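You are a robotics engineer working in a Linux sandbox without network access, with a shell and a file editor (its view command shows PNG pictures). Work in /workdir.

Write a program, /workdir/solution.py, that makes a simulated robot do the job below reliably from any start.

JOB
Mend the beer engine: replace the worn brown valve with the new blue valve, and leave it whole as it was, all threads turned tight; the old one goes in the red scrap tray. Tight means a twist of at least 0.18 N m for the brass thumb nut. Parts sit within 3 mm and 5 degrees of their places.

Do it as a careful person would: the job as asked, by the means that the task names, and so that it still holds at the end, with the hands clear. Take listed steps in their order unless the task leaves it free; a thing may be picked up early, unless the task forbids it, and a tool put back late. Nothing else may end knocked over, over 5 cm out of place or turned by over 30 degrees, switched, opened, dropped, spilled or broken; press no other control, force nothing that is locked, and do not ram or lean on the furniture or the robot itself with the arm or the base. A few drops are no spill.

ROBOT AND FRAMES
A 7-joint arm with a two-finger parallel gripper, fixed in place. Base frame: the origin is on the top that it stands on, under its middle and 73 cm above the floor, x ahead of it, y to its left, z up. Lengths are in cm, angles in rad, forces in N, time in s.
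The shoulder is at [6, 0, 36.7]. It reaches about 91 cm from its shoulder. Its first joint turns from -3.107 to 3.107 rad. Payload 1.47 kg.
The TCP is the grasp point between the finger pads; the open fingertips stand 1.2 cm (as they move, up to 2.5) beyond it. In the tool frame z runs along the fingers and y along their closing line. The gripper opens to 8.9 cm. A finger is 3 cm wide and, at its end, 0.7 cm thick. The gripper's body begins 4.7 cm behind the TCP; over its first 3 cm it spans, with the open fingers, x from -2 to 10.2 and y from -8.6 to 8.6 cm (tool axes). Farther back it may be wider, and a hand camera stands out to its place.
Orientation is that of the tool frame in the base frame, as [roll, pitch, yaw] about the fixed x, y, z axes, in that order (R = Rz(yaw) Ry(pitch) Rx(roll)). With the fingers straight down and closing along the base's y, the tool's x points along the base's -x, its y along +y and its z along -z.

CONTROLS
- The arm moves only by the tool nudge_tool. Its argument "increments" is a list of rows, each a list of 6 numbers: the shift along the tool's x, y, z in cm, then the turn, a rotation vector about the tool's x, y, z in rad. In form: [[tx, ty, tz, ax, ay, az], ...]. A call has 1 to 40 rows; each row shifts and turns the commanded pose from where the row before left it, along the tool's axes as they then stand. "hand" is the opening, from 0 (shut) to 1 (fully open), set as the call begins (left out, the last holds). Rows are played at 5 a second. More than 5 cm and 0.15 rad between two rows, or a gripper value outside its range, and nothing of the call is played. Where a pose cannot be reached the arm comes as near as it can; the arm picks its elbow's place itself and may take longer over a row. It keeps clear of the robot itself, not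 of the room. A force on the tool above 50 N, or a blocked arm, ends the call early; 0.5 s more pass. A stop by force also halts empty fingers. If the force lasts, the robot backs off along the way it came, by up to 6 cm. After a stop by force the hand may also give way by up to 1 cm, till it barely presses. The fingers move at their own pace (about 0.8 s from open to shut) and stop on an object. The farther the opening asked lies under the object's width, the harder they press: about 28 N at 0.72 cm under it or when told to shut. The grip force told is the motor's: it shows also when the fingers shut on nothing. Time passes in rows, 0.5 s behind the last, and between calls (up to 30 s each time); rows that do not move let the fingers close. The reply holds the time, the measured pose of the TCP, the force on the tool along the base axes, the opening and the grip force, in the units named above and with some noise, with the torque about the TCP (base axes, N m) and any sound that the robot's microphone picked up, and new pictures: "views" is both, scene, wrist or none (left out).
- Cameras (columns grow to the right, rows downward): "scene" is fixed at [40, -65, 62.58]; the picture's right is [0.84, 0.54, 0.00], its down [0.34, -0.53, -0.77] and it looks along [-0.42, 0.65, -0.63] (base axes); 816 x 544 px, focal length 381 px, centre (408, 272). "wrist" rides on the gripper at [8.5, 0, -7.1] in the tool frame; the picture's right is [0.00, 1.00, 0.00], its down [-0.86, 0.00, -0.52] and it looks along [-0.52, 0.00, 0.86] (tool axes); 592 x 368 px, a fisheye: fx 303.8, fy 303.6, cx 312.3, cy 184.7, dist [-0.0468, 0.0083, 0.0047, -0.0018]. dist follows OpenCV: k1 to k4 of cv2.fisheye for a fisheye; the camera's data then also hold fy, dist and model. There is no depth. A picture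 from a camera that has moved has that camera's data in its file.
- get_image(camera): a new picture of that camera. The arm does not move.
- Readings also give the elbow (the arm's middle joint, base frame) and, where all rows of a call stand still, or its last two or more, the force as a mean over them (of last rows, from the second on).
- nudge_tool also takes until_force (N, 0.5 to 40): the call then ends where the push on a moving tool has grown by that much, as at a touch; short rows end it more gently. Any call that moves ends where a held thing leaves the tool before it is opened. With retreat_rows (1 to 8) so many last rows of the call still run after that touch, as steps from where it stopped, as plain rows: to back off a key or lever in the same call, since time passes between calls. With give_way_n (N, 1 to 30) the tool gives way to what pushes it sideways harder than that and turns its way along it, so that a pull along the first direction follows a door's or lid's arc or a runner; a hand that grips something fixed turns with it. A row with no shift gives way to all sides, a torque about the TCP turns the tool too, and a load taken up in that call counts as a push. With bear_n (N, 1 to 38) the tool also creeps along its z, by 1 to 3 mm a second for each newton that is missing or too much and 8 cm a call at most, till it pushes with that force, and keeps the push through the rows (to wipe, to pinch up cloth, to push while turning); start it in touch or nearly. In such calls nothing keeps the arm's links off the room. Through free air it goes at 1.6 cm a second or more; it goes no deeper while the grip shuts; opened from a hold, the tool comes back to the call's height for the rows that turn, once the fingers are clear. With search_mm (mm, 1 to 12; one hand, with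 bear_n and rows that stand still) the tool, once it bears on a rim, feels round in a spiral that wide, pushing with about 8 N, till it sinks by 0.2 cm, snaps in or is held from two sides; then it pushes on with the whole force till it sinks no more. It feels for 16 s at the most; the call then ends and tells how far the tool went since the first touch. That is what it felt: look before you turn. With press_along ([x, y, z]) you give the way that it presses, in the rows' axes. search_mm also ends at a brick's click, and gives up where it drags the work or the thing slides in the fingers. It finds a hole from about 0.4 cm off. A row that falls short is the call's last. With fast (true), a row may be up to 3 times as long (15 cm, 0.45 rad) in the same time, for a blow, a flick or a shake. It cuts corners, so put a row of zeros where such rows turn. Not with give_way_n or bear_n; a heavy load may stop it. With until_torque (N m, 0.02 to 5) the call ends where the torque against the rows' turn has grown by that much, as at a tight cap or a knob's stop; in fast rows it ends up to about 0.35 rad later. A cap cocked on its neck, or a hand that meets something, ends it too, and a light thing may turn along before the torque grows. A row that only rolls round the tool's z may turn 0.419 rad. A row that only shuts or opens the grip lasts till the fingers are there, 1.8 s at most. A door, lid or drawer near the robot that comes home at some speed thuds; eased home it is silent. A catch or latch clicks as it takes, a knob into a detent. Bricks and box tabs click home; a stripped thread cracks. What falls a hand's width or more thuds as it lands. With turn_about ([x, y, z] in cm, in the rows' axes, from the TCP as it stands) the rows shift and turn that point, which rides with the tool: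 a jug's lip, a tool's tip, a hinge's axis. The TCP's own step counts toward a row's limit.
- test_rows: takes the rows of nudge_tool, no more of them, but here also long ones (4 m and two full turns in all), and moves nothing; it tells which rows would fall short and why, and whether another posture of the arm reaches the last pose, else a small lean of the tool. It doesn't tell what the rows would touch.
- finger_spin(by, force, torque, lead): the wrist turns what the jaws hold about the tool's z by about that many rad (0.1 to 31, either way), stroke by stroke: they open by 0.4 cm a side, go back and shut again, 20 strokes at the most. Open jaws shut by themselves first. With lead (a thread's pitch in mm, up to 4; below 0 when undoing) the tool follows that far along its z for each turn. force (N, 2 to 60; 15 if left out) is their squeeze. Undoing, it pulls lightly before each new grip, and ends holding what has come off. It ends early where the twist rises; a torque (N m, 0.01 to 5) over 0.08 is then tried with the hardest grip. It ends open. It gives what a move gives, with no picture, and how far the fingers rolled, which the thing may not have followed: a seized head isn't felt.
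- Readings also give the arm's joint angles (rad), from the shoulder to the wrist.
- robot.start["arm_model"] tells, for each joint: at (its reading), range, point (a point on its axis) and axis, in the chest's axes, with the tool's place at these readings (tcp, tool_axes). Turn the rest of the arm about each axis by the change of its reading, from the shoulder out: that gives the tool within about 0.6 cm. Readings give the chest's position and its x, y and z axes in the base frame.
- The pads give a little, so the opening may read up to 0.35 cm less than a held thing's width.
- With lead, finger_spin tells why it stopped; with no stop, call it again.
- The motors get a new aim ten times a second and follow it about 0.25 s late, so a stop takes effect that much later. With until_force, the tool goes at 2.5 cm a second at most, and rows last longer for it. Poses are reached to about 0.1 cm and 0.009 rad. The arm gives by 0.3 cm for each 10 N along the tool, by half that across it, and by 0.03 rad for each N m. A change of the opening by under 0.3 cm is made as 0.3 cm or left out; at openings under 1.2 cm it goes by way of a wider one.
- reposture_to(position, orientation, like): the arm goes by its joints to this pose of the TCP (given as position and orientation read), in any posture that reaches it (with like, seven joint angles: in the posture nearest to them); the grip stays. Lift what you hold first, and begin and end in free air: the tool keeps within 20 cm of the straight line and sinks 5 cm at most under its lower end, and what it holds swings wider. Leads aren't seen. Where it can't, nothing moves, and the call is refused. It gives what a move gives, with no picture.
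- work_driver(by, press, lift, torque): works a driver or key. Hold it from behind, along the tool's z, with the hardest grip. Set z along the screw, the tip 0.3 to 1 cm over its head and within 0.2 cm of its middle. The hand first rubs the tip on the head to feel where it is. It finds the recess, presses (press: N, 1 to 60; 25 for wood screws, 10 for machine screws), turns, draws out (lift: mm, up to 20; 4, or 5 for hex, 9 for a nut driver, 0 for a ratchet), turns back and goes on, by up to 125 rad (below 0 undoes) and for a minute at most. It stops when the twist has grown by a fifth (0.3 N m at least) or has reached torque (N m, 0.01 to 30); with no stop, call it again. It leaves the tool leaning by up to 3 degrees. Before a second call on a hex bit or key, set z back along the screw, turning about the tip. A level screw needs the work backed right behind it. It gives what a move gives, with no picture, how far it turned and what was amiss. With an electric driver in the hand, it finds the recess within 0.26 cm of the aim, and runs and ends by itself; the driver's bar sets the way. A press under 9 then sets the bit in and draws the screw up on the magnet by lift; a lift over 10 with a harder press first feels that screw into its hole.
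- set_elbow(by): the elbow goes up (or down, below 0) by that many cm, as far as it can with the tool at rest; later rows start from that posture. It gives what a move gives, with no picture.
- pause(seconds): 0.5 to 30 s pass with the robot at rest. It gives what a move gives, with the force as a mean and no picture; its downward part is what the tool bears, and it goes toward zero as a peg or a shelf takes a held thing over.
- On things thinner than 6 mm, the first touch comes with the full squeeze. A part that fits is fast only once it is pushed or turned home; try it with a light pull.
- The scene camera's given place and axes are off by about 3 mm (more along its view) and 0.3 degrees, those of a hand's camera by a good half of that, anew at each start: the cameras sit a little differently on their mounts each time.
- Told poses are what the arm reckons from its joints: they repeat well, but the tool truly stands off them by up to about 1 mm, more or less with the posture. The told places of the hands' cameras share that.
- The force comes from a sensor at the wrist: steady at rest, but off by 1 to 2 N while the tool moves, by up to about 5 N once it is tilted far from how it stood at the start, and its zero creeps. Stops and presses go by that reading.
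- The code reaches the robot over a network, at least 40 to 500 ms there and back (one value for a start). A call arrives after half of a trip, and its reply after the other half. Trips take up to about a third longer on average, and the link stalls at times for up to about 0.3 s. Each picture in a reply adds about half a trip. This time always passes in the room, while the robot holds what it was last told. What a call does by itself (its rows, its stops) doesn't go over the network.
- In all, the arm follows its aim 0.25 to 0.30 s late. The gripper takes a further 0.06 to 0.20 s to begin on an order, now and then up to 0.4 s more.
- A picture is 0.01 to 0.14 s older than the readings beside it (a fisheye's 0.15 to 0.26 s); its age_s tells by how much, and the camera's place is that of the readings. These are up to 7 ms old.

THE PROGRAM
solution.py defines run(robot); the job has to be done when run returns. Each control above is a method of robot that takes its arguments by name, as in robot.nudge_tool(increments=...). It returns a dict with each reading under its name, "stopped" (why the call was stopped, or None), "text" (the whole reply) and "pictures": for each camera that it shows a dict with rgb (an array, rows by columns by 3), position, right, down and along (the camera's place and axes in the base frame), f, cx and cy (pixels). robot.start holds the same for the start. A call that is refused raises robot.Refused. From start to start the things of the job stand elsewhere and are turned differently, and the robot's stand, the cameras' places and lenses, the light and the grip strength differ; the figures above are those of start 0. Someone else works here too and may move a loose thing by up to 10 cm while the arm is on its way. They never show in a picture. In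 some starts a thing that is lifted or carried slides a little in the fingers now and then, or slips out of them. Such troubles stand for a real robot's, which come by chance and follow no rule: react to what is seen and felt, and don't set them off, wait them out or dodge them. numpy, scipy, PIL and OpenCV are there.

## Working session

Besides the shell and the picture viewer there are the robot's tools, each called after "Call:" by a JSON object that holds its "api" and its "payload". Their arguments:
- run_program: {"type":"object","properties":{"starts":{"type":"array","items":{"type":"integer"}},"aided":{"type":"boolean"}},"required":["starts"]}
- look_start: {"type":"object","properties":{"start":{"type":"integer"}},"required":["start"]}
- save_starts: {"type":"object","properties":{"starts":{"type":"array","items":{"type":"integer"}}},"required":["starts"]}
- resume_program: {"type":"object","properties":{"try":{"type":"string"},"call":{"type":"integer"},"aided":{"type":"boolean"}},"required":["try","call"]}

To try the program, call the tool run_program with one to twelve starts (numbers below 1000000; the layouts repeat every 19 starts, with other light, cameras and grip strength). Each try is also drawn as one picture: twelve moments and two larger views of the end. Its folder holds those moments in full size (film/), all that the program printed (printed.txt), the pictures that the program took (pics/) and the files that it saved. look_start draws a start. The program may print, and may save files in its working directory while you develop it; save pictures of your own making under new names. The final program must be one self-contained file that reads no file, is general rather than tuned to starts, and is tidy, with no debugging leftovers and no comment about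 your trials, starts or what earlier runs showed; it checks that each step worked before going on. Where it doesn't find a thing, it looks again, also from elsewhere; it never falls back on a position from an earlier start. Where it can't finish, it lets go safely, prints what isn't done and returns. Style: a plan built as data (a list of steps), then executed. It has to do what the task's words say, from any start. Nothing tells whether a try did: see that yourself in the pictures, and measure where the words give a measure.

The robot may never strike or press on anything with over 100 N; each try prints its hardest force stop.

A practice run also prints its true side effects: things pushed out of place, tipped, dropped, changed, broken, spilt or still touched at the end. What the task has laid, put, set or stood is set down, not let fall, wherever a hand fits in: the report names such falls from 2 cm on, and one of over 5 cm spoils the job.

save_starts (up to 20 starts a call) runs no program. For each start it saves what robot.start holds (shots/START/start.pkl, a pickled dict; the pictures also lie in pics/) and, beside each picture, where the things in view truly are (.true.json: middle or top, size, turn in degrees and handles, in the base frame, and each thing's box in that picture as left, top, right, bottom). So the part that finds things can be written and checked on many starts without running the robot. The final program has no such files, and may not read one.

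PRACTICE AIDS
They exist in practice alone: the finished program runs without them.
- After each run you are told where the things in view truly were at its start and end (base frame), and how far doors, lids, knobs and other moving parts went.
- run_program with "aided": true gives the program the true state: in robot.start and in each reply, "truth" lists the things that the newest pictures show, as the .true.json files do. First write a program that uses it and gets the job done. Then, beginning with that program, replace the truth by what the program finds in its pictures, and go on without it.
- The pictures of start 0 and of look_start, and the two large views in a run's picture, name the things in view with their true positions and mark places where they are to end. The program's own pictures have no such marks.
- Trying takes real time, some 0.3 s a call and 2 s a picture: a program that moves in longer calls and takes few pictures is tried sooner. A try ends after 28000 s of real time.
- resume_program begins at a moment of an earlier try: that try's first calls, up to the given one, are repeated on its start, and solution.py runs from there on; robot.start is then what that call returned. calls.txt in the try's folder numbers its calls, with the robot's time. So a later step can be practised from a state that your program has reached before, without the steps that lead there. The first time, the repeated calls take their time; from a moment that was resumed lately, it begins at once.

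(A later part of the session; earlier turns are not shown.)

```bash
cd /workdir && cat src/bench.py
```

```text
# ---------------------------------------------------------------- the bench

def box_points(x0, x1, y0, y1, z, step=0.8):
    """Points over a level rectangle."""
    x, y = np.meshgrid(*(np.linspace(a, b, int((b - a) / step) + 2) for a, b in ((x0, x1), (y0, y1))))
    return np.stack([x.ravel(), y.ravel(), np.full(x.size, z)], 1)


def disc_points(radius, z):
    rim = radius * heading(np.linspace(0, 2 * np.pi, int(radius * 8) + 4, endpoint=False))
    return np.concatenate([rim, rim / 2, [[0, 0, 0]]]) + z * UP


@cache
def shape(kind):
    """Points all over a thing, in its own axes."""
    points = [disc_points(radius, z) for radius, low, high in kind.body
              for z in np.linspace(low, high, int((high - low) / 2) + 2)]
    if kind is TRAY:
        x, y, z = kind.slab
        top = box_points(-x, x, -y, y, z, 0.4)
        points.append(top[(np.abs(top[:, 0]) > x - 0.5) | (np.abs(top[:, 1]) > y - 0.5)])
    elif kind.slab:
        x, y, z = kind.slab
        points += [box_points(-x, x, -y, y, z), box_points(-x, x, -y, y, 0, 6.0)]
    return np.concatenate(points)


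class Bench:
    """The engine's fixed frame, the leaflet and the bare bench round them, from a set of views."""
    CELL = 0.33
    HALF = 45.0

    def __init__(self, frame, views):
        self.frame = frame
        self.cells = lattice([0, 0], self.HALF, self.CELL)
        points = placed(self.cells, frame)
        logs = [np.log(blur(view.colours(points), 1.2) + 0.02) for view in views]
        open_views = [self._in_sight(view, points) for view in views]
        self.leaflet = self._find_leaflet(logs, open_views)
        bare = self._find_bare(logs, open_views, points)
        top = bare | self.behind_leaflet(self.cells) | (np.abs(self.cells[..., :2]) - BASE[:2] < 2.5).all(-1)
        top = ndimage.binary_fill_holes(ndimage.binary_closing(top, iterations=4))
        self.room, self.inland = (ndimage.distance_transform_edt(np.pad(area, 1))[1:-1, 1:-1] * self.CELL
                                  for area in (bare, top))
        self.fixtures = np.concatenate([placed(self._engine_points(), frame), placed(self._leaflet_points(), frame),
                                        box_points(*STAND, 1.2), disc_points(4.0, 30.0) + MAST])

    def _in_sight(self, view, points):
        """Which cells a view shows that neither the engine nor the fingers hide."""
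        hidden = np.zeros(view.rgb.shape[:2], np.uint8)
        hidden[int(view.picture["cy"] + 0.12 * view.picture["f"]):] = 1
        for x, y, z in ((10.3, 6.3, 0.5), (6.5, 3.3, NUT_TOP), (1.0, 1.0, 14.7)):
            block = np.concatenate([box_points(-x, x, -y, y, level, 2.0) for level in (0, z)])
            hull = cv2.convexHull(view.project(placed(block, self.frame)).round().astype(np.int32))
            cv2.fillConvexPoly(hidden, hull, 1)
        pixels = view.project(points)
        return view.inside(pixels, 8) & (sample(hidden, pixels) == 0)

    def _find_leaflet(self, logs, open_views):
        """The leaflet's foot, where the bench gives way to something pale: (side, middle x, y at x = 0, slope)."""
        steps, counts = 0, 0
        for log, seen in zip(logs, open_views):
            both = np.roll(seen, 3, 1) & np.roll(seen, -3, 1)
            steps = steps + both * np.clip(np.roll(log[..., 2], -3, 1) - np.roll(log[..., 2], 3, 1), -0.5, 0.5)
            counts = counts + both
        steps, x = steps / np.maximum(counts, 1), self.cells[:, 0, 0]
        best, leaflet = 0.08, None
        for side in (1, -1):
            for slope in np.arange(-0.3, 0.301, 0.02):
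                for y in np.arange(7.0, 22.0, self.CELL):
                    columns = np.round((side * y + slope * x - x[0]) / self.CELL).astype(int)
                    along = ndimage.uniform_filter1d(side * steps[np.arange(len(x)), columns],
                                                     int(LEAFLET_WIDTH / self.CELL), mode="constant")
                    if along.max() > best:
                        best, leaflet = along.max(), (side, x[along.argmax()], side * y, slope)
        return leaflet

    def behind_leaflet(self, local):
        """Whether places in the engine's frame lie beyond the line of the leaflet's foot."""
        if self.leaflet is None:
            return np.zeros(local.shape[:-1], bool)
        side, _, y, slope = self.leaflet
        return side * (local[..., 1] - y - slope * local[..., 0]) > -0.5

    def _find_bare(self, logs, open_views, points):
        """Cells that some view shows as plain and of the bench's own colour."""
        beyond = (np.abs(self.cells[..., :2]) - BASE[:2]).max(-1)
        near, bare = (beyond > 0.7) & (beyond < 5) & ~self.behind_leaflet(self.cells), False
        hues = [log - log.mean(-1, keepdims=True) for log in logs]
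        own = np.median(np.concatenate([hue[near & seen] for hue, seen in zip(hues, open_views)]), 0)
        for log, hue, seen in zip(logs, hues, open_views):
            rough = np.hypot(*np.gradient(log.mean(-1), self.CELL))
            bare = bare | (seen & (np.linalg.norm(hue - own, axis=-1) < 0.17) & (rough < 0.25))
        on_stand = (points[..., 0] < STAND[1] + 2) & (points[..., 1] > STAND[2] - 2) & (points[..., 1] < STAND[3] + 2)
        bare &= (beyond > 0.3) & ~self.behind_leaflet(self.cells) & ~on_stand
        patches, _ = ndimage.label(ndimage.binary_opening(bare, iterations=2))
        return np.isin(patches, np.unique(patches[near])) & (patches > 0)

    @staticmethod
    def _engine_points():
        x, y, z = BASE
        return np.concatenate([box_points(-x, x, -y, y, z), box_points(-6, 6, -3.1, 3.1, BLOCK_TOP),
                               box_points(-0.5, 0.5, -6.3, 6.3, 1.9), disc_points(2.3, 2.9),
                               *(disc_points(0.3, ROD_TOP) + [side * ROD_X, 0, 0] for side in (1, -1))])

    def _leaflet_points(self):
        if self.leaflet is None:
            return np.zeros((0, 3))
        side, centre, y, slope = self.leaflet
        x, back, _ = box_points(centre - LEAFLET_WIDTH / 2 - 4, centre + LEAFLET_WIDTH / 2 + 4, 0, 13, 0).T
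        return np.stack([x, y + slope * x + side * back, back / np.tan(LEAFLET_LEAN) + 0.3], 1)

    def local(self, points):
        return (points - at_height(self.frame, 0)) @ axes_of(self.frame)

    def ground(self, points):
        """The height of the bench, or of the engine's base, under these places."""
        return BASE[2] * (np.abs(self.local(points)[..., :2]) < np.subtract(BASE[:2], 0.3)).all(-1)

    def mark(self, place):
        """Notes that something stands at a place that was taken to be free."""
        self.fixtures = np.concatenate([self.fixtures, disc_points(1.0, 3.0) + at_height(place, 0)])

    def _read(self, chart, points):
        cells = (self.local(points)[..., :2] - self.cells[0, 0, :2]) / self.CELL
        return ndimage.map_coordinates(chart, np.moveaxis(cells, -1, 0), order=1)

    def room_at(self, points):
        """How far the bare bench goes on round these places."""
        return self._read(self.room, points)

    def edge_from(self, points):
        """How far these places are from where a thing might fall off the bench."""
        return self._read(self.inland, points)

    def peril(self, points, falls):
        """How bad falls from some heights at these places are. What falls is thrown outward from the engine."""
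        local = self.local(points) * [1, 1, 0]
        aside = unit(local - np.clip(local, [-ROD_X, 0, 0], [ROD_X, 0, 0]))
        landings = placed(local + aside * falls[:, None], self.frame)
        return (1 + (falls / 3) ** 2) * (1 + (self.ground(points) > 0) + np.maximum(8 - self.edge_from(landings), 0) * 0.7)
```

```bash
cd /workdir && cat src/head.py src/parts.py src/arm.py
```

```text
"""Mend the beer engine: take it apart, change the valve, and build it up again.

Lengths are in cm, angles in rad, forces in N. Places are in the robot's base frame, whose z = 0 is
the bench top. The engine's own frame has its origin under the barrel and x along the tie rods.
"""
from contextlib import suppress
from dataclasses import dataclass, replace
from functools import cache, cached_property
from itertools import product

import cv2
import numpy as np
from scipy import ndimage
from scipy.optimize import least_squares
from scipy.sparse.csgraph import dijkstra
from scipy.spatial import KDTree
from scipy.spatial.transform import Rotation

UP = np.array([0.0, 0.0, 1.0])

BASE = (10.0, 6.0, 0.6)         # the engine's base: half length, half width, top
ROD_X = 4.6                     # the tie rods stand this far from the engine's middle
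ROD_TOP = 12.8
BLOCK_TOP = 2.2                 # of the block that the barrel stands on
NUT_TOP = 12.9
NUT_RESTS = 12.0                # height of the foot of a nut that lies loose on its thread
PITCH = 0.1                     # of the tie rods' thread
LEAFLET_WIDTH = 42.0
LEAFLET_LEAN = 0.44             # it leans back by at least this much
SHOULDER = np.array([6.0, 0.0, 0.0])
STAND = (-13.5, 14.0, -13.2, 21.6, 10.0)    # the robot's own stand: from x, to x, from y, to y, top
MAST = np.array([-10.0, 17.0, 0.0])         # on the stand


class Trouble(Exception):
    """A step that cannot be finished."""


def wrap(angle):
    return (angle + np.pi) % (2 * np.pi) - np.pi


def heading(angle):
    """Level unit vector(s) at this angle from the x axis."""
    return np.stack([np.cos(angle), np.sin(angle), np.zeros_like(angle, dtype=float)], -1)


def bearing(vector):
    return float(np.arctan2(vector[1], vector[0]))


def turn(vector):
    return Rotation.from_rotvec(vector).as_matrix()


def unit(vectors):
    return vectors / np.maximum(np.linalg.norm(vectors, axis=-1, keepdims=True), 1e-9)


def at_height(place, z):
    return np.array([place[0], place[1], z], float)


def apart(a, b):
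    """Level distance between two places."""
    return float(np.hypot(a[0] - b[0], a[1] - b[1]))


def lattice(centre, half, step, z=0.0):
    """A level square grid of points, indexed [x, y]."""
    ticks = np.arange(-round(half / step), round(half / step) + 1) * step
    x, y = np.meshgrid(centre[0] + ticks, centre[1] + ticks, indexing="ij")
    return np.stack([x, y, np.full_like(x, z)], -1)


# ---------------------------------------------------------------- the parts

@dataclass(frozen=True)
class Kind:
    """What a part is like. Heights count from its foot."""
    height: float
    radius: float               # of its footprint
    width: float = 0.0          # between the jaws
    grip: float = 0.0           # height of the TCP when it is held
    opening: float = 0.0        # of the jaws on the way to it
    squeeze: float = 0.0        # opening asked for in holding it
    home: float = 0.0           # height of its foot in the engine
    free: float = 0.0           # height of its foot once it is clear of its seat
    body: tuple = ()            # the cylinders that it is made of: (radius, from z, to z)
    slab: tuple = ()            # a block that it is made of: (half length, half width, top)
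    rings: tuple = ()           # round edges that show well when it stands: (x, radius, z)
    flanks: tuple = ()          # the cylinders' sides that show well then: (radius, from z, to z)
    more_rings: tuple = ()      # its other round edges
    rests: tuple = (0.0,)       # the tilts at which it can come to rest
    on_side: float = np.pi / 2  # its tilt when it is laid down
    clear: bool = False         # lying down, it shows only as a greenish patch
    paint: tuple = ()           # a coloured band on top: (colour, radius, z)

    @property
    def bulk(self):
        return self.slab[0] if self.slab else self.radius

    @property
    def size(self):
        return max(self.height, 2 * self.bulk)

    @property
    def whole(self):
        """The same with every edge in its outline, for making it out however it lies."""
        return replace(self, rings=self.rings + self.more_rings, flanks=self.body, more_rings=())


NUT = Kind(height=1.5, radius=1.4, width=2.77, grip=2.68, opening=3.8, squeeze=2.45, home=11.4, free=13.3,
           body=((0.68, 0, 0.5), (1.38, 0.5, 1.5)), rings=((0, 1.36, 1.5), (0, 0.33, 1.5)),
           more_rings=((0, 1.36, 0.5), (0, 0.68, 0.5), (0, 0.68, 0), (0, 0.33, 0)),
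           rests=(0.0, np.pi / 2, np.pi, 0.66), paint=("brass", 0.85, 1.5))
PLATE = Kind(height=2.4, radius=2.8, width=5.6, grip=2.4, opening=7.0, squeeze=5.0, home=10.2, free=15.1,
             body=((1.27, 1.2, 2.4),), slab=(6.0, 2.8, 1.2),
             rings=((0, 1.27, 2.4), (0, 0.67, 2.4), (0, 1.27, 1.2), (ROD_X, 0.38, 1.2), (-ROD_X, 0.38, 1.2)),
             more_rings=((0, 0.67, 0), (ROD_X, 0.38, 0), (-ROD_X, 0.38, 0)), rests=(0.0, np.pi / 2, np.pi))
PISTON = Kind(height=11.5, radius=2.35, width=1.2, grip=10.0, opening=3.2, squeeze=0.0, home=2.9, free=10.9,
              body=((2.35, 0, 2.6), (0.6, 2.6, 11.5)), rings=((0, 0.55, 11.5), (0, 2.35, 2.6)),
              flanks=((0.6, 4.0, 11.2),), more_rings=((0, 2.35, 0), (0, 2.35, 1.05), (0, 2.35, 1.55)),
              rests=(0.0, 0.25, 0.75, 1.76), on_side=1.76)
BARREL = Kind(height=8.0, radius=2.8, width=5.6, grip=6.8, opening=7.2, squeeze=5.0, home=2.2, free=3.7,
              body=((2.8, 0, 8.0),), rings=((0, 2.8, 8.0), (0, 2.4, 8.0)), flanks=((2.8, 1.0, 7.5),),
              more_rings=((0, 2.8, 0), (0, 2.4, 0)), rests=(0.0, 0.3, np.pi / 2), clear=True)
NEW_VALVE = Kind(height=2.4, radius=1.2, width=2.36, grip=3.5, opening=3.6, squeeze=0.0, home=2.0, free=3.6,
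                 body=((1.19, 0, 2.4),), rings=((0, 1.19, 2.4), (0, 0.74, 2.4)), flanks=((1.19, 0.9, 2.3),),
                 more_rings=((0, 1.19, 0), (0, 1.19, 0.33), (0, 1.19, 0.55)), rests=(0.0, np.pi / 2, np.pi),
                 paint=("blue", 0.96, 2.4))
OLD_VALVE = replace(NEW_VALVE, paint=("brown", 0.96, 2.4))
VALVES = (OLD_VALVE, NEW_VALVE)
TRAY = Kind(height=2.8, radius=5.0, slab=(6.0, 5.0, 2.8), paint=("red", 3.0, 1.5))
TRAY_FLOOR = 0.4


@dataclass(eq=False)
class Thing:
    """A loose thing. `pose` is None while it is in the hand or lost; `last` is where it was before that."""
    name: str
    kind: Kind
    pose: np.ndarray = None
    last: np.ndarray = None
    failed: tuple = ()          # grips that did not get hold of it: (place, axes)


# ---------------------------------------------------------------- the arm

FULL_OPENING = 8.89
PAD_MIDDLE = 1.5                # the pads bear this far beyond the TCP
WRIST = 24.7                    # the wrist's middle lies this far behind the TCP
WRIST_REACH = (23.0, 66.0)      # and between these level distances from the shoulder
SLIGHT_LEAN = 0.35              # up to this lean the arm keeps its usual posture
OVER_ALL = 35.0                 # from this height the tool may sink by 5 cm anywhere over the bench
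WRIST_SWING = 2.6               # the camera's side may point this far off straight outward


def tool_axes(yaw, lean=0.0):
    """Fingers down with the camera's side toward `yaw`; a lean tips the wrist toward that side."""
    x, z = np.cos(lean) * heading(yaw) - np.sin(lean) * UP, -np.sin(lean) * heading(yaw) - np.cos(lean) * UP
    return np.column_stack([x, np.cross(z, x), z])


def outward(place):
    return bearing(place[:2] - SHOULDER[:2])


def wrist_at(place, axes):
    return place - WRIST * axes[:, 2]


def cramp(place, axes):
    """By how much the wrist is nearer to the shoulder than the arm's usual posture allows."""
    return max(WRIST_REACH[0] - apart(wrist_at(place, axes), SHOULDER), 0.0)


def within_reach(place, axes):
    """Whether the wrist stays clear of the arm's own shoulder and of the end of its roll."""
    wrist, (least, most) = wrist_at(place, axes), WRIST_REACH
    return least < apart(wrist, SHOULDER) < most and abs(wrap(bearing(axes[:, 0]) - outward(wrist))) < WRIST_SWING


def fingertips(opening):
    """How far beyond the TCP the fingers end."""
    return np.interp(opening, [2.8, 5.6, 8.9], [2.53, 2.2, 1.2])


def hand_blocks(opening):
    """The hand as blocks that reach back along the tool: (least x, greatest x, half width, foremost z)."""
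    tip, jaw = fingertips(opening), opening / 2
    return [(-1.5, 1.5, jaw + 1.2, tip), (-1.7, 1.7, jaw + 2.9, tip - 2.6), (-2.0, 2.0, 6.0 + 0.3 * opening, -2.3),
            (-2.0, 3.8, 5.3, -4.3), (-5.6, 0.0, 1.9, -8.0), (3.7, 8.5, 1.5, -8.8), (7.0, 10.9, 1.5, -6.4),
            (-5.0, 5.0, 5.0, -12.0)]


def nearby(points, place, axes):
    return points[np.abs(points[:, :2] - place[:2]).max(1) < 15 + 18 * np.hypot(*axes[2, :2])]


def gap_to(points, blocks):
    """The least gap between points in the tool's axes and blocks that ride with it."""
    (x, y, z), (x0, x1, width, front) = points.T[..., None], np.array(blocks).T
    return float(np.maximum(np.maximum(x0 - x, x - x1), np.maximum(np.abs(y) - width, z - front)).min(initial=5.0))


def clearance(points, place, axes, blocks):
    """The least gap between the points of things and the blocks as the tool comes straight down to a pose."""
    points = nearby(points, place, axes)
    if abs(axes[2, 0]) > 0.05:
        points = np.concatenate([points[points[:, 2] > drop] - drop * UP for drop in range(0, 14, 2)])
    return gap_to((points - place) @ axes, blocks)


def hang(axes, blocks):
    """How far the blocks reach down below the TCP."""
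    x0, x1, width, front = np.array(blocks).T
    down = -axes[2]
    return float((np.maximum(x0 * down[0], x1 * down[0]) + width * abs(down[1]) + front * down[2]).max())


def headroom(points, place, axes, blocks, gap):
    """The least height of the TCP over a place that leaves a gap between the blocks and the points or the bench."""
    x, y, z = ((nearby(points, place, axes) - at_height(place, 0)) @ axes).T[..., None]
    x0, x1, width, front = np.array(blocks).T
    sin, cos = -axes[2, 0] or 1e-9, -axes[2, 2]
    enters, leaves = np.sort([(x0 - gap - x) / sin, (x1 + gap - x) / sin], axis=0)
    leaves = np.minimum(leaves, (front + gap - z) / cos)
    return float(leaves[(np.abs(y) < width + gap) & (enters < leaves)].max(initial=hang(axes, blocks) + gap))


def tool_pose(station):
    """(place, axes) at a station, which is [reach, azimuth, height, the tool's swing off outward, lean]."""
    reach, azimuth, z, swing, lean = station
    return SHOULDER + reach * heading(azimuth) + z * UP, tool_axes(azimuth + swing, lean)


def path_through(stations, step):
    path = []
    for start, end in zip(stations, stations[1:]):
        change = end - start
        length = np.linalg.norm([change[0], change[1] * max(start[0], end[0]), change[2]])
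        count = int(max(length / step, np.hypot(change[1] + change[3], change[4]) / 0.13)) + 1
        path += map(tool_pose, np.linspace(start, end, count + 1)[1:])
    return path


def thinned(path, step):
    """A path without the poses that rows of some length can skip."""
    kept = [path[0]]
    for pose, (place, axes) in zip(path[1:], path[2:]):
        if np.linalg.norm(place - kept[-1][0]) > step or Rotation.from_matrix(kept[-1][1].T @ axes).magnitude() > 0.14:
            kept.append(pose)
    return kept + [path[-1]]


class Arm:
    """Moves the tool between poses. Rows carry on from the commanded pose, so that is kept as the aim."""

    def __init__(self, robot):
        self.robot, self.reading = robot, robot.start
        self.opening = self.width
        self.mount = np.zeros(6)
        self.aim, self.aim_axes = self.place, self.axes

    place = property(lambda self: np.array(self.reading["position"], float))
    axes = property(lambda self: Rotation.from_euler("xyz", self.reading["orientation"]).as_matrix())
    yaw = property(lambda self: bearing(self.aim_axes[:, 0]))
    lean = property(lambda self: float(np.arcsin(-self.aim_axes[2, 0])))
    width = property(lambda self: self.reading["width"])
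    force = property(lambda self: np.array(self.reading.get("mean force", self.reading["wrist_force"]), float))
    twist = property(lambda self: self.reading["ft_torque"][2])

    def rows_for(self, path):
        """The rows that lead along a path of (place, axes), and the pose that they end at once they are rounded."""
        rows, place, axes = [], self.aim, self.aim_axes
        for next_place, next_axes in path:
            shift = np.round(axes.T @ (next_place - place), 2)
            spin = np.round(Rotation.from_matrix(axes.T @ next_axes).as_rotvec(), 3)
            rows.append([*shift.tolist(), *spin.tolist()])
            place, axes = place + axes @ shift, axes @ turn(spin)
        return rows, place, axes

    def can_reach(self, over, place, axes):
        """Asks the robot whether the tool can go across to over a pose, and down to it."""
        path = path_through([self.station(), self.station(over, bearing(axes[:, 0]))], 5.0)[::-3][::-1]
        rows = self.rows_for(path + [(over, axes), (place, axes)])[0]
        return "every row is in reach" in self.robot.test_rows(increments=rows)["text"]

    def can_lean(self, place, axes):
        """Whether the tool can come down to a pose that is within reach; only a steep lean is in doubt."""
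        return abs(np.arcsin(axes[2, 0])) < SLIGHT_LEAN or self.can_reach(place + 8 * UP, place, axes)

    def follow(self, path, rest=0, **options):
        """Plays a path of (place, axes). False if it was cut short; a blocked arm is freed by raising its elbow."""
        path = path + [path[-1] if path else (self.aim, self.aim_axes)] * rest
        while path:
            rows, place, axes = self.rows_for(path[:40])
            self.reading = self.robot.nudge_tool(increments=rows, **options)
            stopped = self.reading["stopped"]
            if stopped and "blocked" in stopped:
                self.reading = {**self.robot.set_elbow(by=30), "stopped": stopped}
            if stopped or "out of reach" in self.reading["text"]:
                self.aim, self.aim_axes = self.place, self.axes
                return False
            self.aim, self.aim_axes, path = place, axes, path[40:]
        return True

    def line(self, place, axes=None, step=3.0, rest=0, **options):
        spin = Rotation.from_matrix(self.aim_axes.T @ (self.aim_axes if axes is None else axes)).as_rotvec()
        count = int(max(np.linalg.norm(place - self.aim) / step, np.linalg.norm(spin) / 0.14)) + 1
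        return self.follow([(self.aim + (place - self.aim) * s, self.aim_axes @ turn(spin * s))
                            for s in np.arange(1, count + 1) / count], rest, **options)

    def to_height(self, z, step=3.0, **options):
        """Straight up or down. False if it was stopped on the way."""
        aim, axes = self.aim, self.aim_axes
        arrived = self.line(at_height(aim, z), step=step, **options)
        if not arrived and self.reading["stopped"]:
            self.aim, self.aim_axes = at_height(aim, self.place[2]), axes
        return arrived

    def level(self):
        """Takes out a sideways tilt, so that the jaws close level."""
        return abs(self.aim_axes[2, 1]) < 0.04 or self.line(self.aim, tool_axes(self.yaw, self.lean))

    def station(self, place=None, yaw=0.0, lean=0.0):
        """The aim as a station; or a pose as one that is reached without passing the end of the wrist's roll."""
        azimuth = outward(self.aim)
        if place is None:
            roll = self.reading["joint angles"][6]
            return np.array([apart(self.aim, SHOULDER), azimuth, self.aim[2],
                             wrap(self.yaw - azimuth + roll) - roll, self.lean])
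        return np.array([apart(place, SHOULDER), azimuth + wrap(outward(place) - azimuth), place[2],
                         wrap(yaw - outward(place)), lean])

    def swing_to(self, swing):
        """How far the tool has to roll to point this far off outward."""
        return swing - self.station()[3]

    def route(self, place, yaw, lean=0.0):
        """Stations to a pose. The tool turns and leans so far out that the elbow need not swing aside for it."""
        start, end = self.station(), self.station(place, yaw, lean)
        for reach in (0, 30, 35, 40, 45):
            out, back = (np.r_[max(station[0], reach), station[1:]] for station in (start, end))
            cramps = [cramp(*pose) for pose in path_through([out, out, back], 3.0)]
            if max(cramps) < max(cramps[0], cramps[-1]) + 0.5:
                break
        return [start] + [out] * bool(reach > start[0]) + [back] * bool(reach > end[0]) + [end]

    def go_round(self, place, yaw, lean=0.0, **options):
        """Moves round the arm's base to a pose."""
        return self.follow(path_through(self.route(place, yaw, lean), 3.0), **options)

    def roll(self, angle, rise=0.0, step=0.41, **options):
        """Turns the upright tool about its own axis, anticlockwise from above."""
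        aim, yaw, count = self.aim, self.yaw, int(abs(angle) / step) + 1
        arrived = self.follow([(aim + rise * s * UP, tool_axes(yaw + angle * s))
                               for s in np.arange(1, count + 1) / count], **options)
        if not arrived:
            self.aim, self.aim_axes = at_height(aim, self.place[2]), tool_axes(self.yaw)
        return arrived

    def settle(self, place, axes=None, play=0.025):
        """Goes to a pose and works off what the joints' friction leaves over."""
        axes = self.aim_axes if axes is None else axes
        if not self.line(place, axes, rest=1):
            return False
        for _ in range(4):
            miss, tilt = place - self.place, Rotation.from_matrix(axes @ self.axes.T)
            if np.linalg.norm(miss) < play and tilt.magnitude() < play / 8:
                break
            if not self.line(self.aim + miss, tilt.as_matrix() @ self.aim_axes, rest=1):
                return False
        self.aim, self.aim_axes = place, axes
        return True

    def jaws(self, opening):
        """Opens or shuts the fingers and waits until they stand."""
        self.opening = opening
        self.follow([], 1, hand=min(opening / FULL_OPENING, 1.0))
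        for _ in range(4):
            before = self.width
            if abs(before - opening) < 0.2 or self.reading["grasp_force"] > 10:
                break
            self.follow([], 1)
            if abs(self.width - before) < 0.05:
                break

    def reposture(self, z, like):
        """Goes up to a height, and there into the posture nearest to some joint angles. False if it is stopped."""
        if z > self.aim[2] + 0.5 and not self.to_height(z) and self.reading["stopped"]:
            return False
        orientation = Rotation.from_matrix(self.aim_axes).as_euler("xyz").tolist()
        with suppress(self.robot.Refused):
            self.reading = self.robot.reposture_to(position=self.aim.tolist(), orientation=orientation,
                                                   like=[float(angle) for angle in like])
        if self.reading["stopped"]:
            self.aim, self.aim_axes = self.place, self.axes
        return not self.reading["stopped"]

    def untwist(self):
        """Brings back an elbow that has wandered sideways, or a wrist that has flipped over. False if it is stopped.

        The tool sinks and swings about in this, the more the greater the twist, so it goes up first."""
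        joints, azimuth = self.reading["joint angles"], outward(self.aim)
        twist = max(abs(joints[2]), abs(joints[4]) * (abs(joints[4]) > 1.5))
        if twist < 0.25 or apart(self.aim, SHOULDER) < 24 or abs(self.lean) > SLIGHT_LEAN:
            return True
        z = min(self.aim[2] + np.interp(twist, [0.4, 1.0, 1.4], [0, 5, 16]), OVER_ALL)
        return self.reposture(z, [azimuth, joints[1], 0.0, joints[3], 0.0, abs(joints[5]), wrap(azimuth - self.yaw)])

    def swap_elbow(self):
        """Backs off and comes in at a slant that swings the elbow to the other side, away from the robot's own mast."""
        over, side = self.aim + 4 * UP, np.sign(self.reading["joint angles"][2])
        away = over + 9 * heading(outward(over) + side) + 3 * UP
        return self.line(over) and self.line(away) and self.untwist() and self.line(over)

    def look(self):
        return View(self.robot.get_image(camera="wrist")["pictures"]["wrist"], self.mount)
```

```bash
cd /workdir && sed -n 1,420p src/job.py
```

```text
# ---------------------------------------------------------------- the job

SEEN = 0.42                     # a likeness above this counts as the thing
FAINT = 0.33                    # one above this does if nothing better turns up
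GONE = 0.25                     # one under this means that it is not where it should be
TIGHT = 0.28                    # N m to which the nuts are done up
STROKE = 2.3                    # a nut is turned from this far on one side of outward to as far on the other
EASED = 3.5                     # with this opening the fingers turn round a nut and clear the gland
STACK = ("near nut", "far nut", "top plate", "piston", "barrel")    # in the order in which they come off
YAWS = np.arange(-18, 18) * np.pi / 18
LEANS = sorted(np.r_[np.arange(-11, 7) / 10, 0.65], key=abs)        # at which the hand still clears the bench
LOOKOUTS = ((4, 0.0), (0, 1.7), (0, -1.7), (-12, -1.7), (-12, 0.0), (-12, 1.7), (12, 2.4), (20, 1.7), (20, 0.0),
            (20, -1.7), (12, -2.4))     # for a search: (how far on along the bench, the tool's swing off outward)
PROBES = [np.zeros(3)] + [radius * heading(2 * np.pi * k / count)
                          for radius, count in ((0.08, 6), (0.16, 12), (0.25, 16)) for k in range(count)]


def tip_toward(pose, yaw):
    """How far a thing's top is tipped toward a heading."""
    axis = axes_of(pose)[:, 2]
    return float(np.arctan2(axis @ heading(yaw), axis[2]))


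def way_down(kind, upright, tip):
    """(lean of the tool, tip of the part) for putting down, as near to standing as the hand can, a part that was
    picked up at a tip and that would stand with the tool at a lean of `upright`."""
    for new_tip in (0.0, kind.on_side, -kind.on_side, tip):
        lean = wrap(upright + new_tip)
        if min(LEANS) - 0.1 < lean < max(LEANS) + 0.1:
            break
    return float(np.clip(lean, min(LEANS), max(LEANS))), new_tip


def grip_place(kind, pose, yaw, lean):
    """Where the TCP is in a grip that keeps the fingers off the ground, as the part lies and once it is put down."""
    def least(angle):
        return 0.15 + 1.5 * abs(np.sin(angle)) + (fingertips(kind.width) - PAD_MIDDLE) * np.cos(angle)

    tip = tip_toward(pose, yaw)
    next_lean, next_tip = way_down(kind, lean - tip, tip)
    usual = kind.grip - PAD_MIDDLE
    pads = placed(UP * (min(usual, kind.height - 0.6) if next_tip else max(usual, least(next_lean))), pose)
    pads[2] = max(pads[2], placed(shape(kind), pose)[:, 2].min() + least(lean))
    return pads - PAD_MIDDLE * tool_axes(yaw, lean)[:, 2]


def grip_lines(kind):
    """The lines along which jaws can shut on a part, in its own axes: (middle, direction, width, spare depth)."""
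    for radius, low, high in kind.body:
        count = int((high - low) / 2) + 1
        for z in low + (np.arange(count) + 0.5) * (high - low) / count:
            yield from ((z * UP, way, 2 * radius, 0.6) for way in heading(YAWS))
        if high < FULL_OPENING:
            yield from ((high / 2 * UP, way, high, radius - 0.3) for way in (UP, -UP))
    if kind.slab:
        _, y, z = kind.slab
        for x, side in product((-3, 0, 3), (1, -1)):
            yield np.array([x, 0, z / 2]), np.array([0, side, 0]), 2 * y, 0.9


def any_grips(kind, pose, points):
    """(cost, place, axes, the kind with that grip's widths) for grips from any slant, coming in along the tool."""
    own = placed(shape(kind), pose)
    points = points[np.linalg.norm(points - middle(kind, pose), axis=1) < 28]
    for centre, way, width, depth in grip_lines(kind):
        centre, y = placed(centre, pose), axes_of(pose) @ way
        z = unit(y[2] * y - UP)
        taken = replace(kind, width=width, opening=min(width + 1.3, FULL_OPENING),
                        squeeze=max(width - kind.width + kind.squeeze, 0))
        blocks = hand_blocks(taken.opening)
        for lean, back, aside in product(np.arange(-7, 8) / 10, np.arange(0, depth + 0.01, 0.3), (0, -0.7, 0.7)):
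            axes = np.column_stack([np.cross(y, z), y, z]) @ turn([0, lean, 0])
            place = centre + axes @ [aside, 0, 1.0 - back - fingertips(width)]
            grounded = place[2] - hang(axes, blocks) < own[:, 2].min() + 0.1
            if axes[2, 2] > -0.75 or grounded or not within_reach(place, axes):
                continue
            local = (own - place) @ axes
            if gap_to(local[(np.abs(local[:, 1]) > width / 2 + 0.15) | (local[:, 2] < -3.8)], blocks) > 0.2:
                gap = gap_to((points - place) @ axes, blocks)
                slant, lever = np.arccos(min(-axes[2, 2], 1)), apart(centre, middle(kind, pose))
                cost = (0.6 * slant + 0.3 * back / depth + 0.3 * abs(aside) + 0.04 * lever
                        - min(gap, 1.2) - 2 * min(gap, 0) - (taken.opening - width))
                if gap > -0.5:
                    yield cost, place, axes, taken


@dataclass
class Hold:
    """A thing in the hand."""
    thing: Thing
    kind: Kind                  # with the widths of this grip
    foot: np.ndarray            # in the tool's axes
    axes: np.ndarray            # in the tool's axes
    lean: float                 # of the tool when the thing is upright, or when it lies as it lay if `tip` is None
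    tip: float = None           # of the thing as it was picked up
    seen: np.ndarray = None     # where the picture put the foot when it was last known
    balked: bool = False        # whether it has met something on being put down

    @property
    def block(self):
        """The block that it fills, with a margin beyond it for sliding."""
        x, y, z = (shape(self.kind) @ self.axes.T + self.foot).T
        return x.min(), x.max(), np.abs(y).max(), z.max() + 1.0

    @property
    def depth(self):
        """How far it can slide before it is out of the fingers."""
        return float(fingertips(self.kind.width) - (shape(self.kind) @ self.axes[2]).min() - self.foot[2])

    @property
    def further_slide(self):
        """How far it may slide beyond that margin."""
        return float(np.clip(self.depth - 2.0, 0.0, 2.0))

    def yaw_for(self, pose):
        return bearing(axes_of(pose) @ self.axes[0])


class Job:
    def __init__(self, robot):
        self.robot, self.arm = robot, Arm(robot)
        self.frame = self.bench = self.hold = None
        self.views, self.things, self.homes = [], {}, {}
        self.rebuilding = self.jolted = False

    # ---- getting about

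    def obstacles(self, *but):
        others = [placed(shape(thing.kind), thing.pose) for thing in self.things.values()
                  if thing.pose is not None and thing not in but]
        return np.concatenate([self.bench.fixtures] + others)

    def cross(self, place, yaw, lean, opening):
        """Takes the empty hand up and across to over a place. False if that is beyond the arm."""
        arm, points = self.arm, self.obstacles()
        blocks = hand_blocks(max(arm.width, opening or 0))
        path = path_through(arm.route(place, yaw, lean), 1.0)
        z = max(place[2], 19.0, *(headroom(points, *pose, blocks, 1.4) for pose in path))
        self.rise(z)
        options = {} if opening is None else {"hand": opening / FULL_OPENING}
        arrived = arm.untwist() and arm.go_round(at_height(place, z), yaw, lean, **options)
        self.expect(not arm.reading["stopped"], "the hand meets something on its way")
        return arrived

    def travel(self, place, yaw, lean=0.0, opening=None):
        """Like `cross`; if the arm cannot lean on the way, it goes upright and leans once it is there."""
        if not self.cross(place, yaw, lean, opening):
            self.cross(place, yaw, 0.0, opening)
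            self.expect(self.cross(place, yaw, lean, opening), "the arm cannot get across")

    def carry(self, place, yaw, lean=0.0):
        """Takes the held thing over a place, never below it."""
        points = self.obstacles() + self.hold.further_slide * UP
        path = Route(self.arm, self.bench, points, self.hold.block).to(place, yaw, lean)
        note('carry', len(path), [np.round(self.bench.local(p) - self.hold.foot[2] * UP) for p, _ in path[::3]])  #D
        self.rise(path[0][0][2])
        arrived = self.arm.follow(path[1:])
        self.check_hold()
        return arrived

    def expect(self, went_well, complaint):
        self.check_hold()
        if not went_well:
            raise Trouble(complaint)

    def rise(self, z):
        """Straight up. If the wrist comes to the end of its bend, an empty hand gives up its lean on the way."""
        arm = self.arm
        risen = arm.aim[2] > z - 0.1 or arm.to_height(z, 1.5 if self.hold else 3.0)
        if not (risen or self.hold or arm.reading["stopped"]):
            risen = arm.line(at_height(arm.aim, z), tool_axes(arm.yaw), 1.5)
        self.expect(risen, "the arm cannot rise")
        self.expect(arm.level(), "the hand cannot be set level")

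    def sink(self, z):
        """Down through what should be free air; False if something is in the way."""
        return self.arm.to_height(z, 1.0, until_force=4)

    def view_from(self, place, yaw):
        if self.bench:
            self.travel(place, yaw, opening=FULL_OPENING)
            place = at_height(place, max(place[2], headroom(self.obstacles(), place, tool_axes(yaw),
                                                            hand_blocks(FULL_OPENING), 1.4)))
        self.expect(self.arm.go_round(place, yaw, rest=2), "the arm cannot get to a viewpoint")
        return self.arm.look()

    # ---- finding the engine and its surroundings

    def find_engine(self):
        arm = self.arm
        self.rise(34.0)
        start, views = arm.aim, [View(picture) for picture in self.robot.start["pictures"].values()]
        for swing in (None, -2.4, -1.2, 0.0, 1.2, 2.4):
            if swing is not None:
                views.append(self.view_from(start, outward(start) + swing))
            for place, _ in engine_guesses(views, SHOULDER, 62):
                facing = np.clip(wrap(bearing(start - place) - outward(start)), -WRIST_SWING, WRIST_SWING)
                views.append(self.view_from(start, outward(start) + facing))
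                if self.sight_nuts(views[-1], place, 0.3):
                    return
        raise Trouble("the engine is not to be seen")

    def sight_nuts(self, view, near, least):
        """Sets the engine's frame from a view if that shows two nuts the right way apart near a place."""
        place, yaw = engine_guesses([view], near, 12, 1)[0]
        nuts = [locate(view, NUT, pose_at(place + side * ROD_X * heading(yaw), NUT.home), 1.0) for side in (-1, 1)]
        note('sight', place, yaw, [(n[0][:2], n[1]) for n in nuts])  #D
        if min(score for _, score in nuts) < least or abs(apart(nuts[0][0], nuts[1][0]) - 2 * ROD_X) > 0.5:
            return False
        self.set_frame(nuts[0][0], nuts[1][0])
        return True

    def set_frame(self, one, other):
        near, far = sorted((one[:2], other[:2]), key=lambda place: apart(place, SHOULDER))
        self.frame = pose_at((near + far) / 2, 0, bearing(far - near))
        self.homes = {"near nut": near, "far nut": far}

    def measure_engine(self):
        """Looks at the nuts from all round, which tells both where they are and how the camera sits."""
        arm = self.arm
        self.view_from(at_height(self.frame, arm.aim[2]), self.frame[3])
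        self.expect(arm.untwist(), "the hand meets something on its way")
        if not self.sight_nuts(self.view_from(at_height(self.frame, 27), self.frame[3]), self.frame, SEEN):
            raise Trouble("the engine is not where it was seen")
        centre, straight = at_height(self.frame, 0), outward(self.frame)
        close = [self.view_from(centre + 18.5 * UP, straight + swing) for swing in (2.2, 1.1, 0.0, -1.1, -2.2)]
        self.rise(32.0)
        self.views = [self.view_from(centre + 32 * UP, self.frame[3] + swing) for swing in (-np.pi / 2, np.pi / 2, 0.0)]
        for _ in range(2):
            arm.mount, nuts = calibrate(close, self.views, list(self.homes.values()))
            self.set_frame(*nuts)
        self.views += close
        note('mount', arm.mount, 'frame', self.frame)  #D

    def survey_bench(self):
        self.things = {name: Thing(name, kind, pose_at(self.homes.get(name, self.frame), kind.home, self.frame[3]))
                       for name, kind in (("near nut", NUT), ("far nut", NUT), ("top plate", PLATE), ("piston", PISTON),
                                          ("barrel", BARREL), ("old valve", OLD_VALVE))}
        along = heading(self.frame[3])
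        beyond = min(26.0, 62 - apart(self.frame, SHOULDER))
        self.views.append(self.view_from(at_height(self.frame, 32) + beyond * along, self.frame[3]))
        self.bench = Bench(self.frame, self.views)
        for name, kind in (("new valve", NEW_VALVE), ("tray", TRAY)):
            self.things[name] = Thing(name, kind)
            self.seek(self.things[name], self.frame, 45, self.views)
        note('leaflet', self.bench.leaflet, [(t.name, t.pose) for t in self.things.values()][-2:])  #D

    def viewpoints(self, near):
        """(place, yaw) of the hand for looking at a place from several sides, and then at the bench round it."""
        x, y, _ = self.bench.local(at_height(near, 0))
        for ahead, swing in LOOKOUTS:
            place = placed(np.array([x + ahead, np.clip(y, -6, 6), 27.0]), self.frame)
            reach = apart(place, SHOULDER)
            place += heading(outward(place)) * (np.clip(reach, 25, 62) - reach)
            yield place, outward(place) + swing

    def seek(self, thing, near, half, views=()):
        """Finds a coloured thing that stands on the bench: in the views at hand, else in new ones from all round."""
        def best_of(some):
            return max(((pose, score) for view in some for pose, score in sightings(view, thing.kind, near, half)
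                        if not self.bench.behind_leaflet(self.bench.local(pose[:3]))),
                       key=lambda sighting: sighting[1], default=(None, 0.0))

        thing.pose, thing.last, (pose, score) = None, near, best_of(views)
        for viewpoint in self.viewpoints(near):
            if score > 0.62:
                break
            pose, score = max((pose, score), best_of([self.view_from(*viewpoint)]), key=lambda sighting: sighting[1])
        note('seek', thing.name, pose, score)  #D
        if score < 0.52:
            raise Trouble(f"the {thing.name} is not to be seen standing on the bench")
        thing.pose = pose

    def resting_places(self, thing, near, half):
        """Places near a point on which a part may have come to rest: the bench, the engine, or its own seat."""
        kind, plate = thing.kind, self.things["top plate"].pose
        places = lattice(near, half, 0.25 if kind.paint else 0.5, 0.3).reshape(-1, 3)
        places = places[~self.bench.behind_leaflet(self.bench.local(places))]
        for pose, z in [(self.frame, BLOCK_TOP)] + [(plate, PLATE.slab[2])] * (plate is not None):
            over = (np.abs((places - pose[:3]) @ axes_of(pose))[:, :2] < [6.0, 3.1]).all(1) & (places[:, 2] == 0.3)
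            places = np.concatenate([places, places[over] + (pose[2] + z - 0.3) * UP])
        seats = [at_height(home, z) for home in (self.homes.values() if kind is NUT else [self.frame])
                 for z in np.arange(kind.home, kind.free, 0.4) if apart(home, near) < half + 1]
        return np.array([*places, *seats]).reshape(-1, 3)

    def credit(self, thing, pose):
        """How far a match is to be believed: less if it runs into something, or is upside down and so hides detail."""
        kind = thing.kind
        alike = [other for other in self.things.values()
                 if other.pose is not None and {kind, other.kind} <= {NUT, OLD_VALVE}]
        if any(np.linalg.norm(middle(other.kind, other.pose) - middle(kind, pose)) < 1.6 + self.at_home(other)
               for other in alike):
            return 0.0
        others, own = (self.obstacles() - pose[:3]) @ axes_of(pose), placed(shape(kind), pose)
        clashes = within(kind, others, 0.5).any() and not self.at_home(thing, pose)
        sunk = np.clip((self.bench.ground(own) - own[:, 2]).max() - 0.2, 0, 0.4)
        return (0.7 if clashes else 1.0 - 0.75 * sunk) * (0.9 if axes_of(pose)[2, 2] < -0.9 else 1.0)

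    def make_out(self, thing, views, near, half):
        """(likeness, pose), best first, for a lost part near a place."""
        kind, places = thing.kind, self.resting_places(thing, near, half)
        if kind.paint:
            around = disc_points(0.7, 1.0) + places[:, None]
            places = places[sum(painted(view, kind.paint[0], around).mean(1) > 0.25 for view in views) >= 2]
        found = fallen_poses(views, kind, places, lambda pose: self.credit(thing, pose)) if len(places) else []
        return sorted(found, key=lambda each: -each[0])

    def search(self, thing):
        """Finds a part however it lies: from high up, first near where it was last. Each find is checked from close."""
        kind, views, checked, finds = thing.kind, [], [], []
        thing.pose, thing.last = None, thing.last if thing.pose is None else thing.pose
        viewpoints = list(self.viewpoints(thing.last))
        for some, half, enough in ((viewpoints[:3], 14, SEEN), (viewpoints[3:], 30, FAINT)):
            views += [self.view_from(*viewpoint) for viewpoint in some]
            for score, pose in self.make_out(thing, views, thing.last, half):
                centre = middle(kind, pose)
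                if score < FAINT or len(checked) >= len(views) or any(apart(centre, other) < 2 for other in checked):
                    continue
                note('guess', thing.name, score, pose, truth(thing.name, centre))  #D
                checked.append(centre)
                finds += self.make_out(thing, self.views_round(kind, centre), centre, 1.5)[:1]
                note('checked', finds[-1:], finds and truth(thing.name, middle(kind, finds[-1][1])))  #D
                if finds and finds[-1][0] > SEEN:
                    break
            score, pose = max(finds, key=lambda find: find[0], default=(0, None))
            if score > enough:
                thing.pose = self.squared(thing, pose)
                return
        raise Trouble(f"the {thing.name} is not to be found")

    def views_round(self, kind, centre):
        reach = apart(centre, SHOULDER)
        place = centre + heading(outward(centre)) * (np.clip(reach, 25, 64) - reach) + (7 + 1.2 * kind.size) * UP
        return [self.view_from(place, outward(place) + swing) for swing in (-2.1, 0.0, 2.1)]

    def squared(self, thing, pose):
        """A pose that is as good as upright made exactly so, and put on the bench or its seat if it is that near."""
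        kind = thing.kind
        if np.hypot(*pose[4:]) * kind.size > 0.45:
            return pose
        levels = [0.0] if not self.at_home(thing, pose) else [NUT_RESTS if kind is NUT else kind.home]
        z = next((level for level in levels if abs(level - pose[2]) < 0.33), pose[2])
        return pose_at(middle(kind, pose), z, pose[3])

    def home_of(self, thing):
        return self.homes.get(thing.name, self.frame)

    def at_home(self, thing, pose=None):
        """Whether a thing is on or in its own seat of the engine."""
        pose = thing.pose if pose is None else pose
        return stands(pose) and pose[2] > 1.0 and apart(pose, self.home_of(thing)) < 0.6

    def scrapped(self, thing):
        tray = self.things["tray"]
        x, y, z = (middle(thing.kind, thing.pose) - tray.pose[:3]) @ axes_of(tray.pose)
        return thing.kind is OLD_VALVE and abs(x) < TRAY.slab[0] - 1 and abs(y) < TRAY.slab[1] - 1 and z < 2.2

    @staticmethod
    def on_bench(thing):
        return not (thing.pose[2] or thing.pose[4:].any())

    # ---- choosing grips and places

    def engine_yaw(self, kind):
        """Along the tie rods; for a valve a little off, so that the camera sees past the rod."""
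        return self.frame[3] + 0.24 * (kind in VALVES)

    def best_grip(self, kind, pose, points, yaws, leans=(0.0,), room=0.8, limit=np.inf):
        """(cost, yaw, lean) of the grip with most room and least turn and lean; if none costs under `limit`, that."""
        best = (limit, 0.0, 0.0)
        for lean in leans:
            for yaw in yaws:
                tip = tip_toward(pose, yaw)
                next_lean, next_tip = way_down(kind, lean - tip, tip)
                cost = (2 * abs(wrap(yaw - self.frame[3])) + sum(40 * abs(a) + 20 * a * a for a in (lean, next_lean))
                        + 8 * bool(lean) + 200 * abs(next_tip) + 200 * abs(wrap(lean - tip + next_tip - next_lean)))
                if cost >= best[0]:
                    continue
                place, axes, blocks = self.hand_at(kind, pose, yaw, lean)
                gap = clearance(points, place, axes, blocks) if within_reach(place, axes) else 0.0
                cost += 4 * max(2.0 - gap, 0) ** 2
                if gap > room and cost < best[0] and self.arm.can_lean(place, axes):
                    best = (cost, yaw, lean)
        return best

    def usual_grip(self, kind, pose, points, room, limit=np.inf):
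        """Like `best_grip`, of all those with level jaws from which the part can be stood up."""
        axis = axes_of(pose)[:, 2]
        if kind.slab:
            yaws = pose[3] + np.array([0, np.pi])
        else:
            yaws = self.frame[3] + YAWS if abs(axis[2]) > 0.97 else bearing(axis) + np.array([0, np.pi])
        return self.best_grip(kind, pose, points, yaws, LEANS, room, limit)

    def choose_grip(self, thing):
        """(yaw, lean) of the hand for a part, or None if there is no room. A barrel may be stood on either end."""
        kind, poses = thing.kind, [thing.pose]
        if self.at_home(thing):
            return self.engine_yaw(kind), 0.0
        if is_patch(kind, thing.pose):
            poses.append(pose_of(placed(kind.height * UP, thing.pose), axes_of(thing.pose) * [1, -1, -1]))
        grips = [self.usual_grip(kind, pose, self.obstacles(thing), 0.3) for pose in poses]
        cost, yaw, lean = min(grips)
        note('grip', thing.name, cost, wrap(yaw - outward(thing.pose)), lean)  #D
        thing.pose = poses[grips.index(min(grips))]
        return (yaw, lean) if cost < np.inf else None

    def choose_any_grip(self, thing):
        """(run-up, place, axes, kind) of the best grip in reach that is unlike those that have failed, or None."""
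        shunned, grips = list(thing.failed), any_grips(thing.kind, thing.pose, self.obstacles(thing))
        for _, place, axes, kind in sorted(grips, key=lambda grip: grip[0]):
            if any(np.linalg.norm(place - grip[0]) < 1.5 and np.abs(axes - grip[1]).max() < 0.2 for grip in shunned):
                continue
            run_up = place + axes[:, 2] * max(18 - place[2], 5) / axes[2, 2]
            if self.arm.can_reach(run_up, place, axes):
                note('any', thing.name, _, 'w', kind.width, 'down', axes[2], self.bench.local(place), len(shunned))  #D
                return run_up, place, axes, kind
            shunned.append((place, axes))
            if len(shunned) > 40:
```

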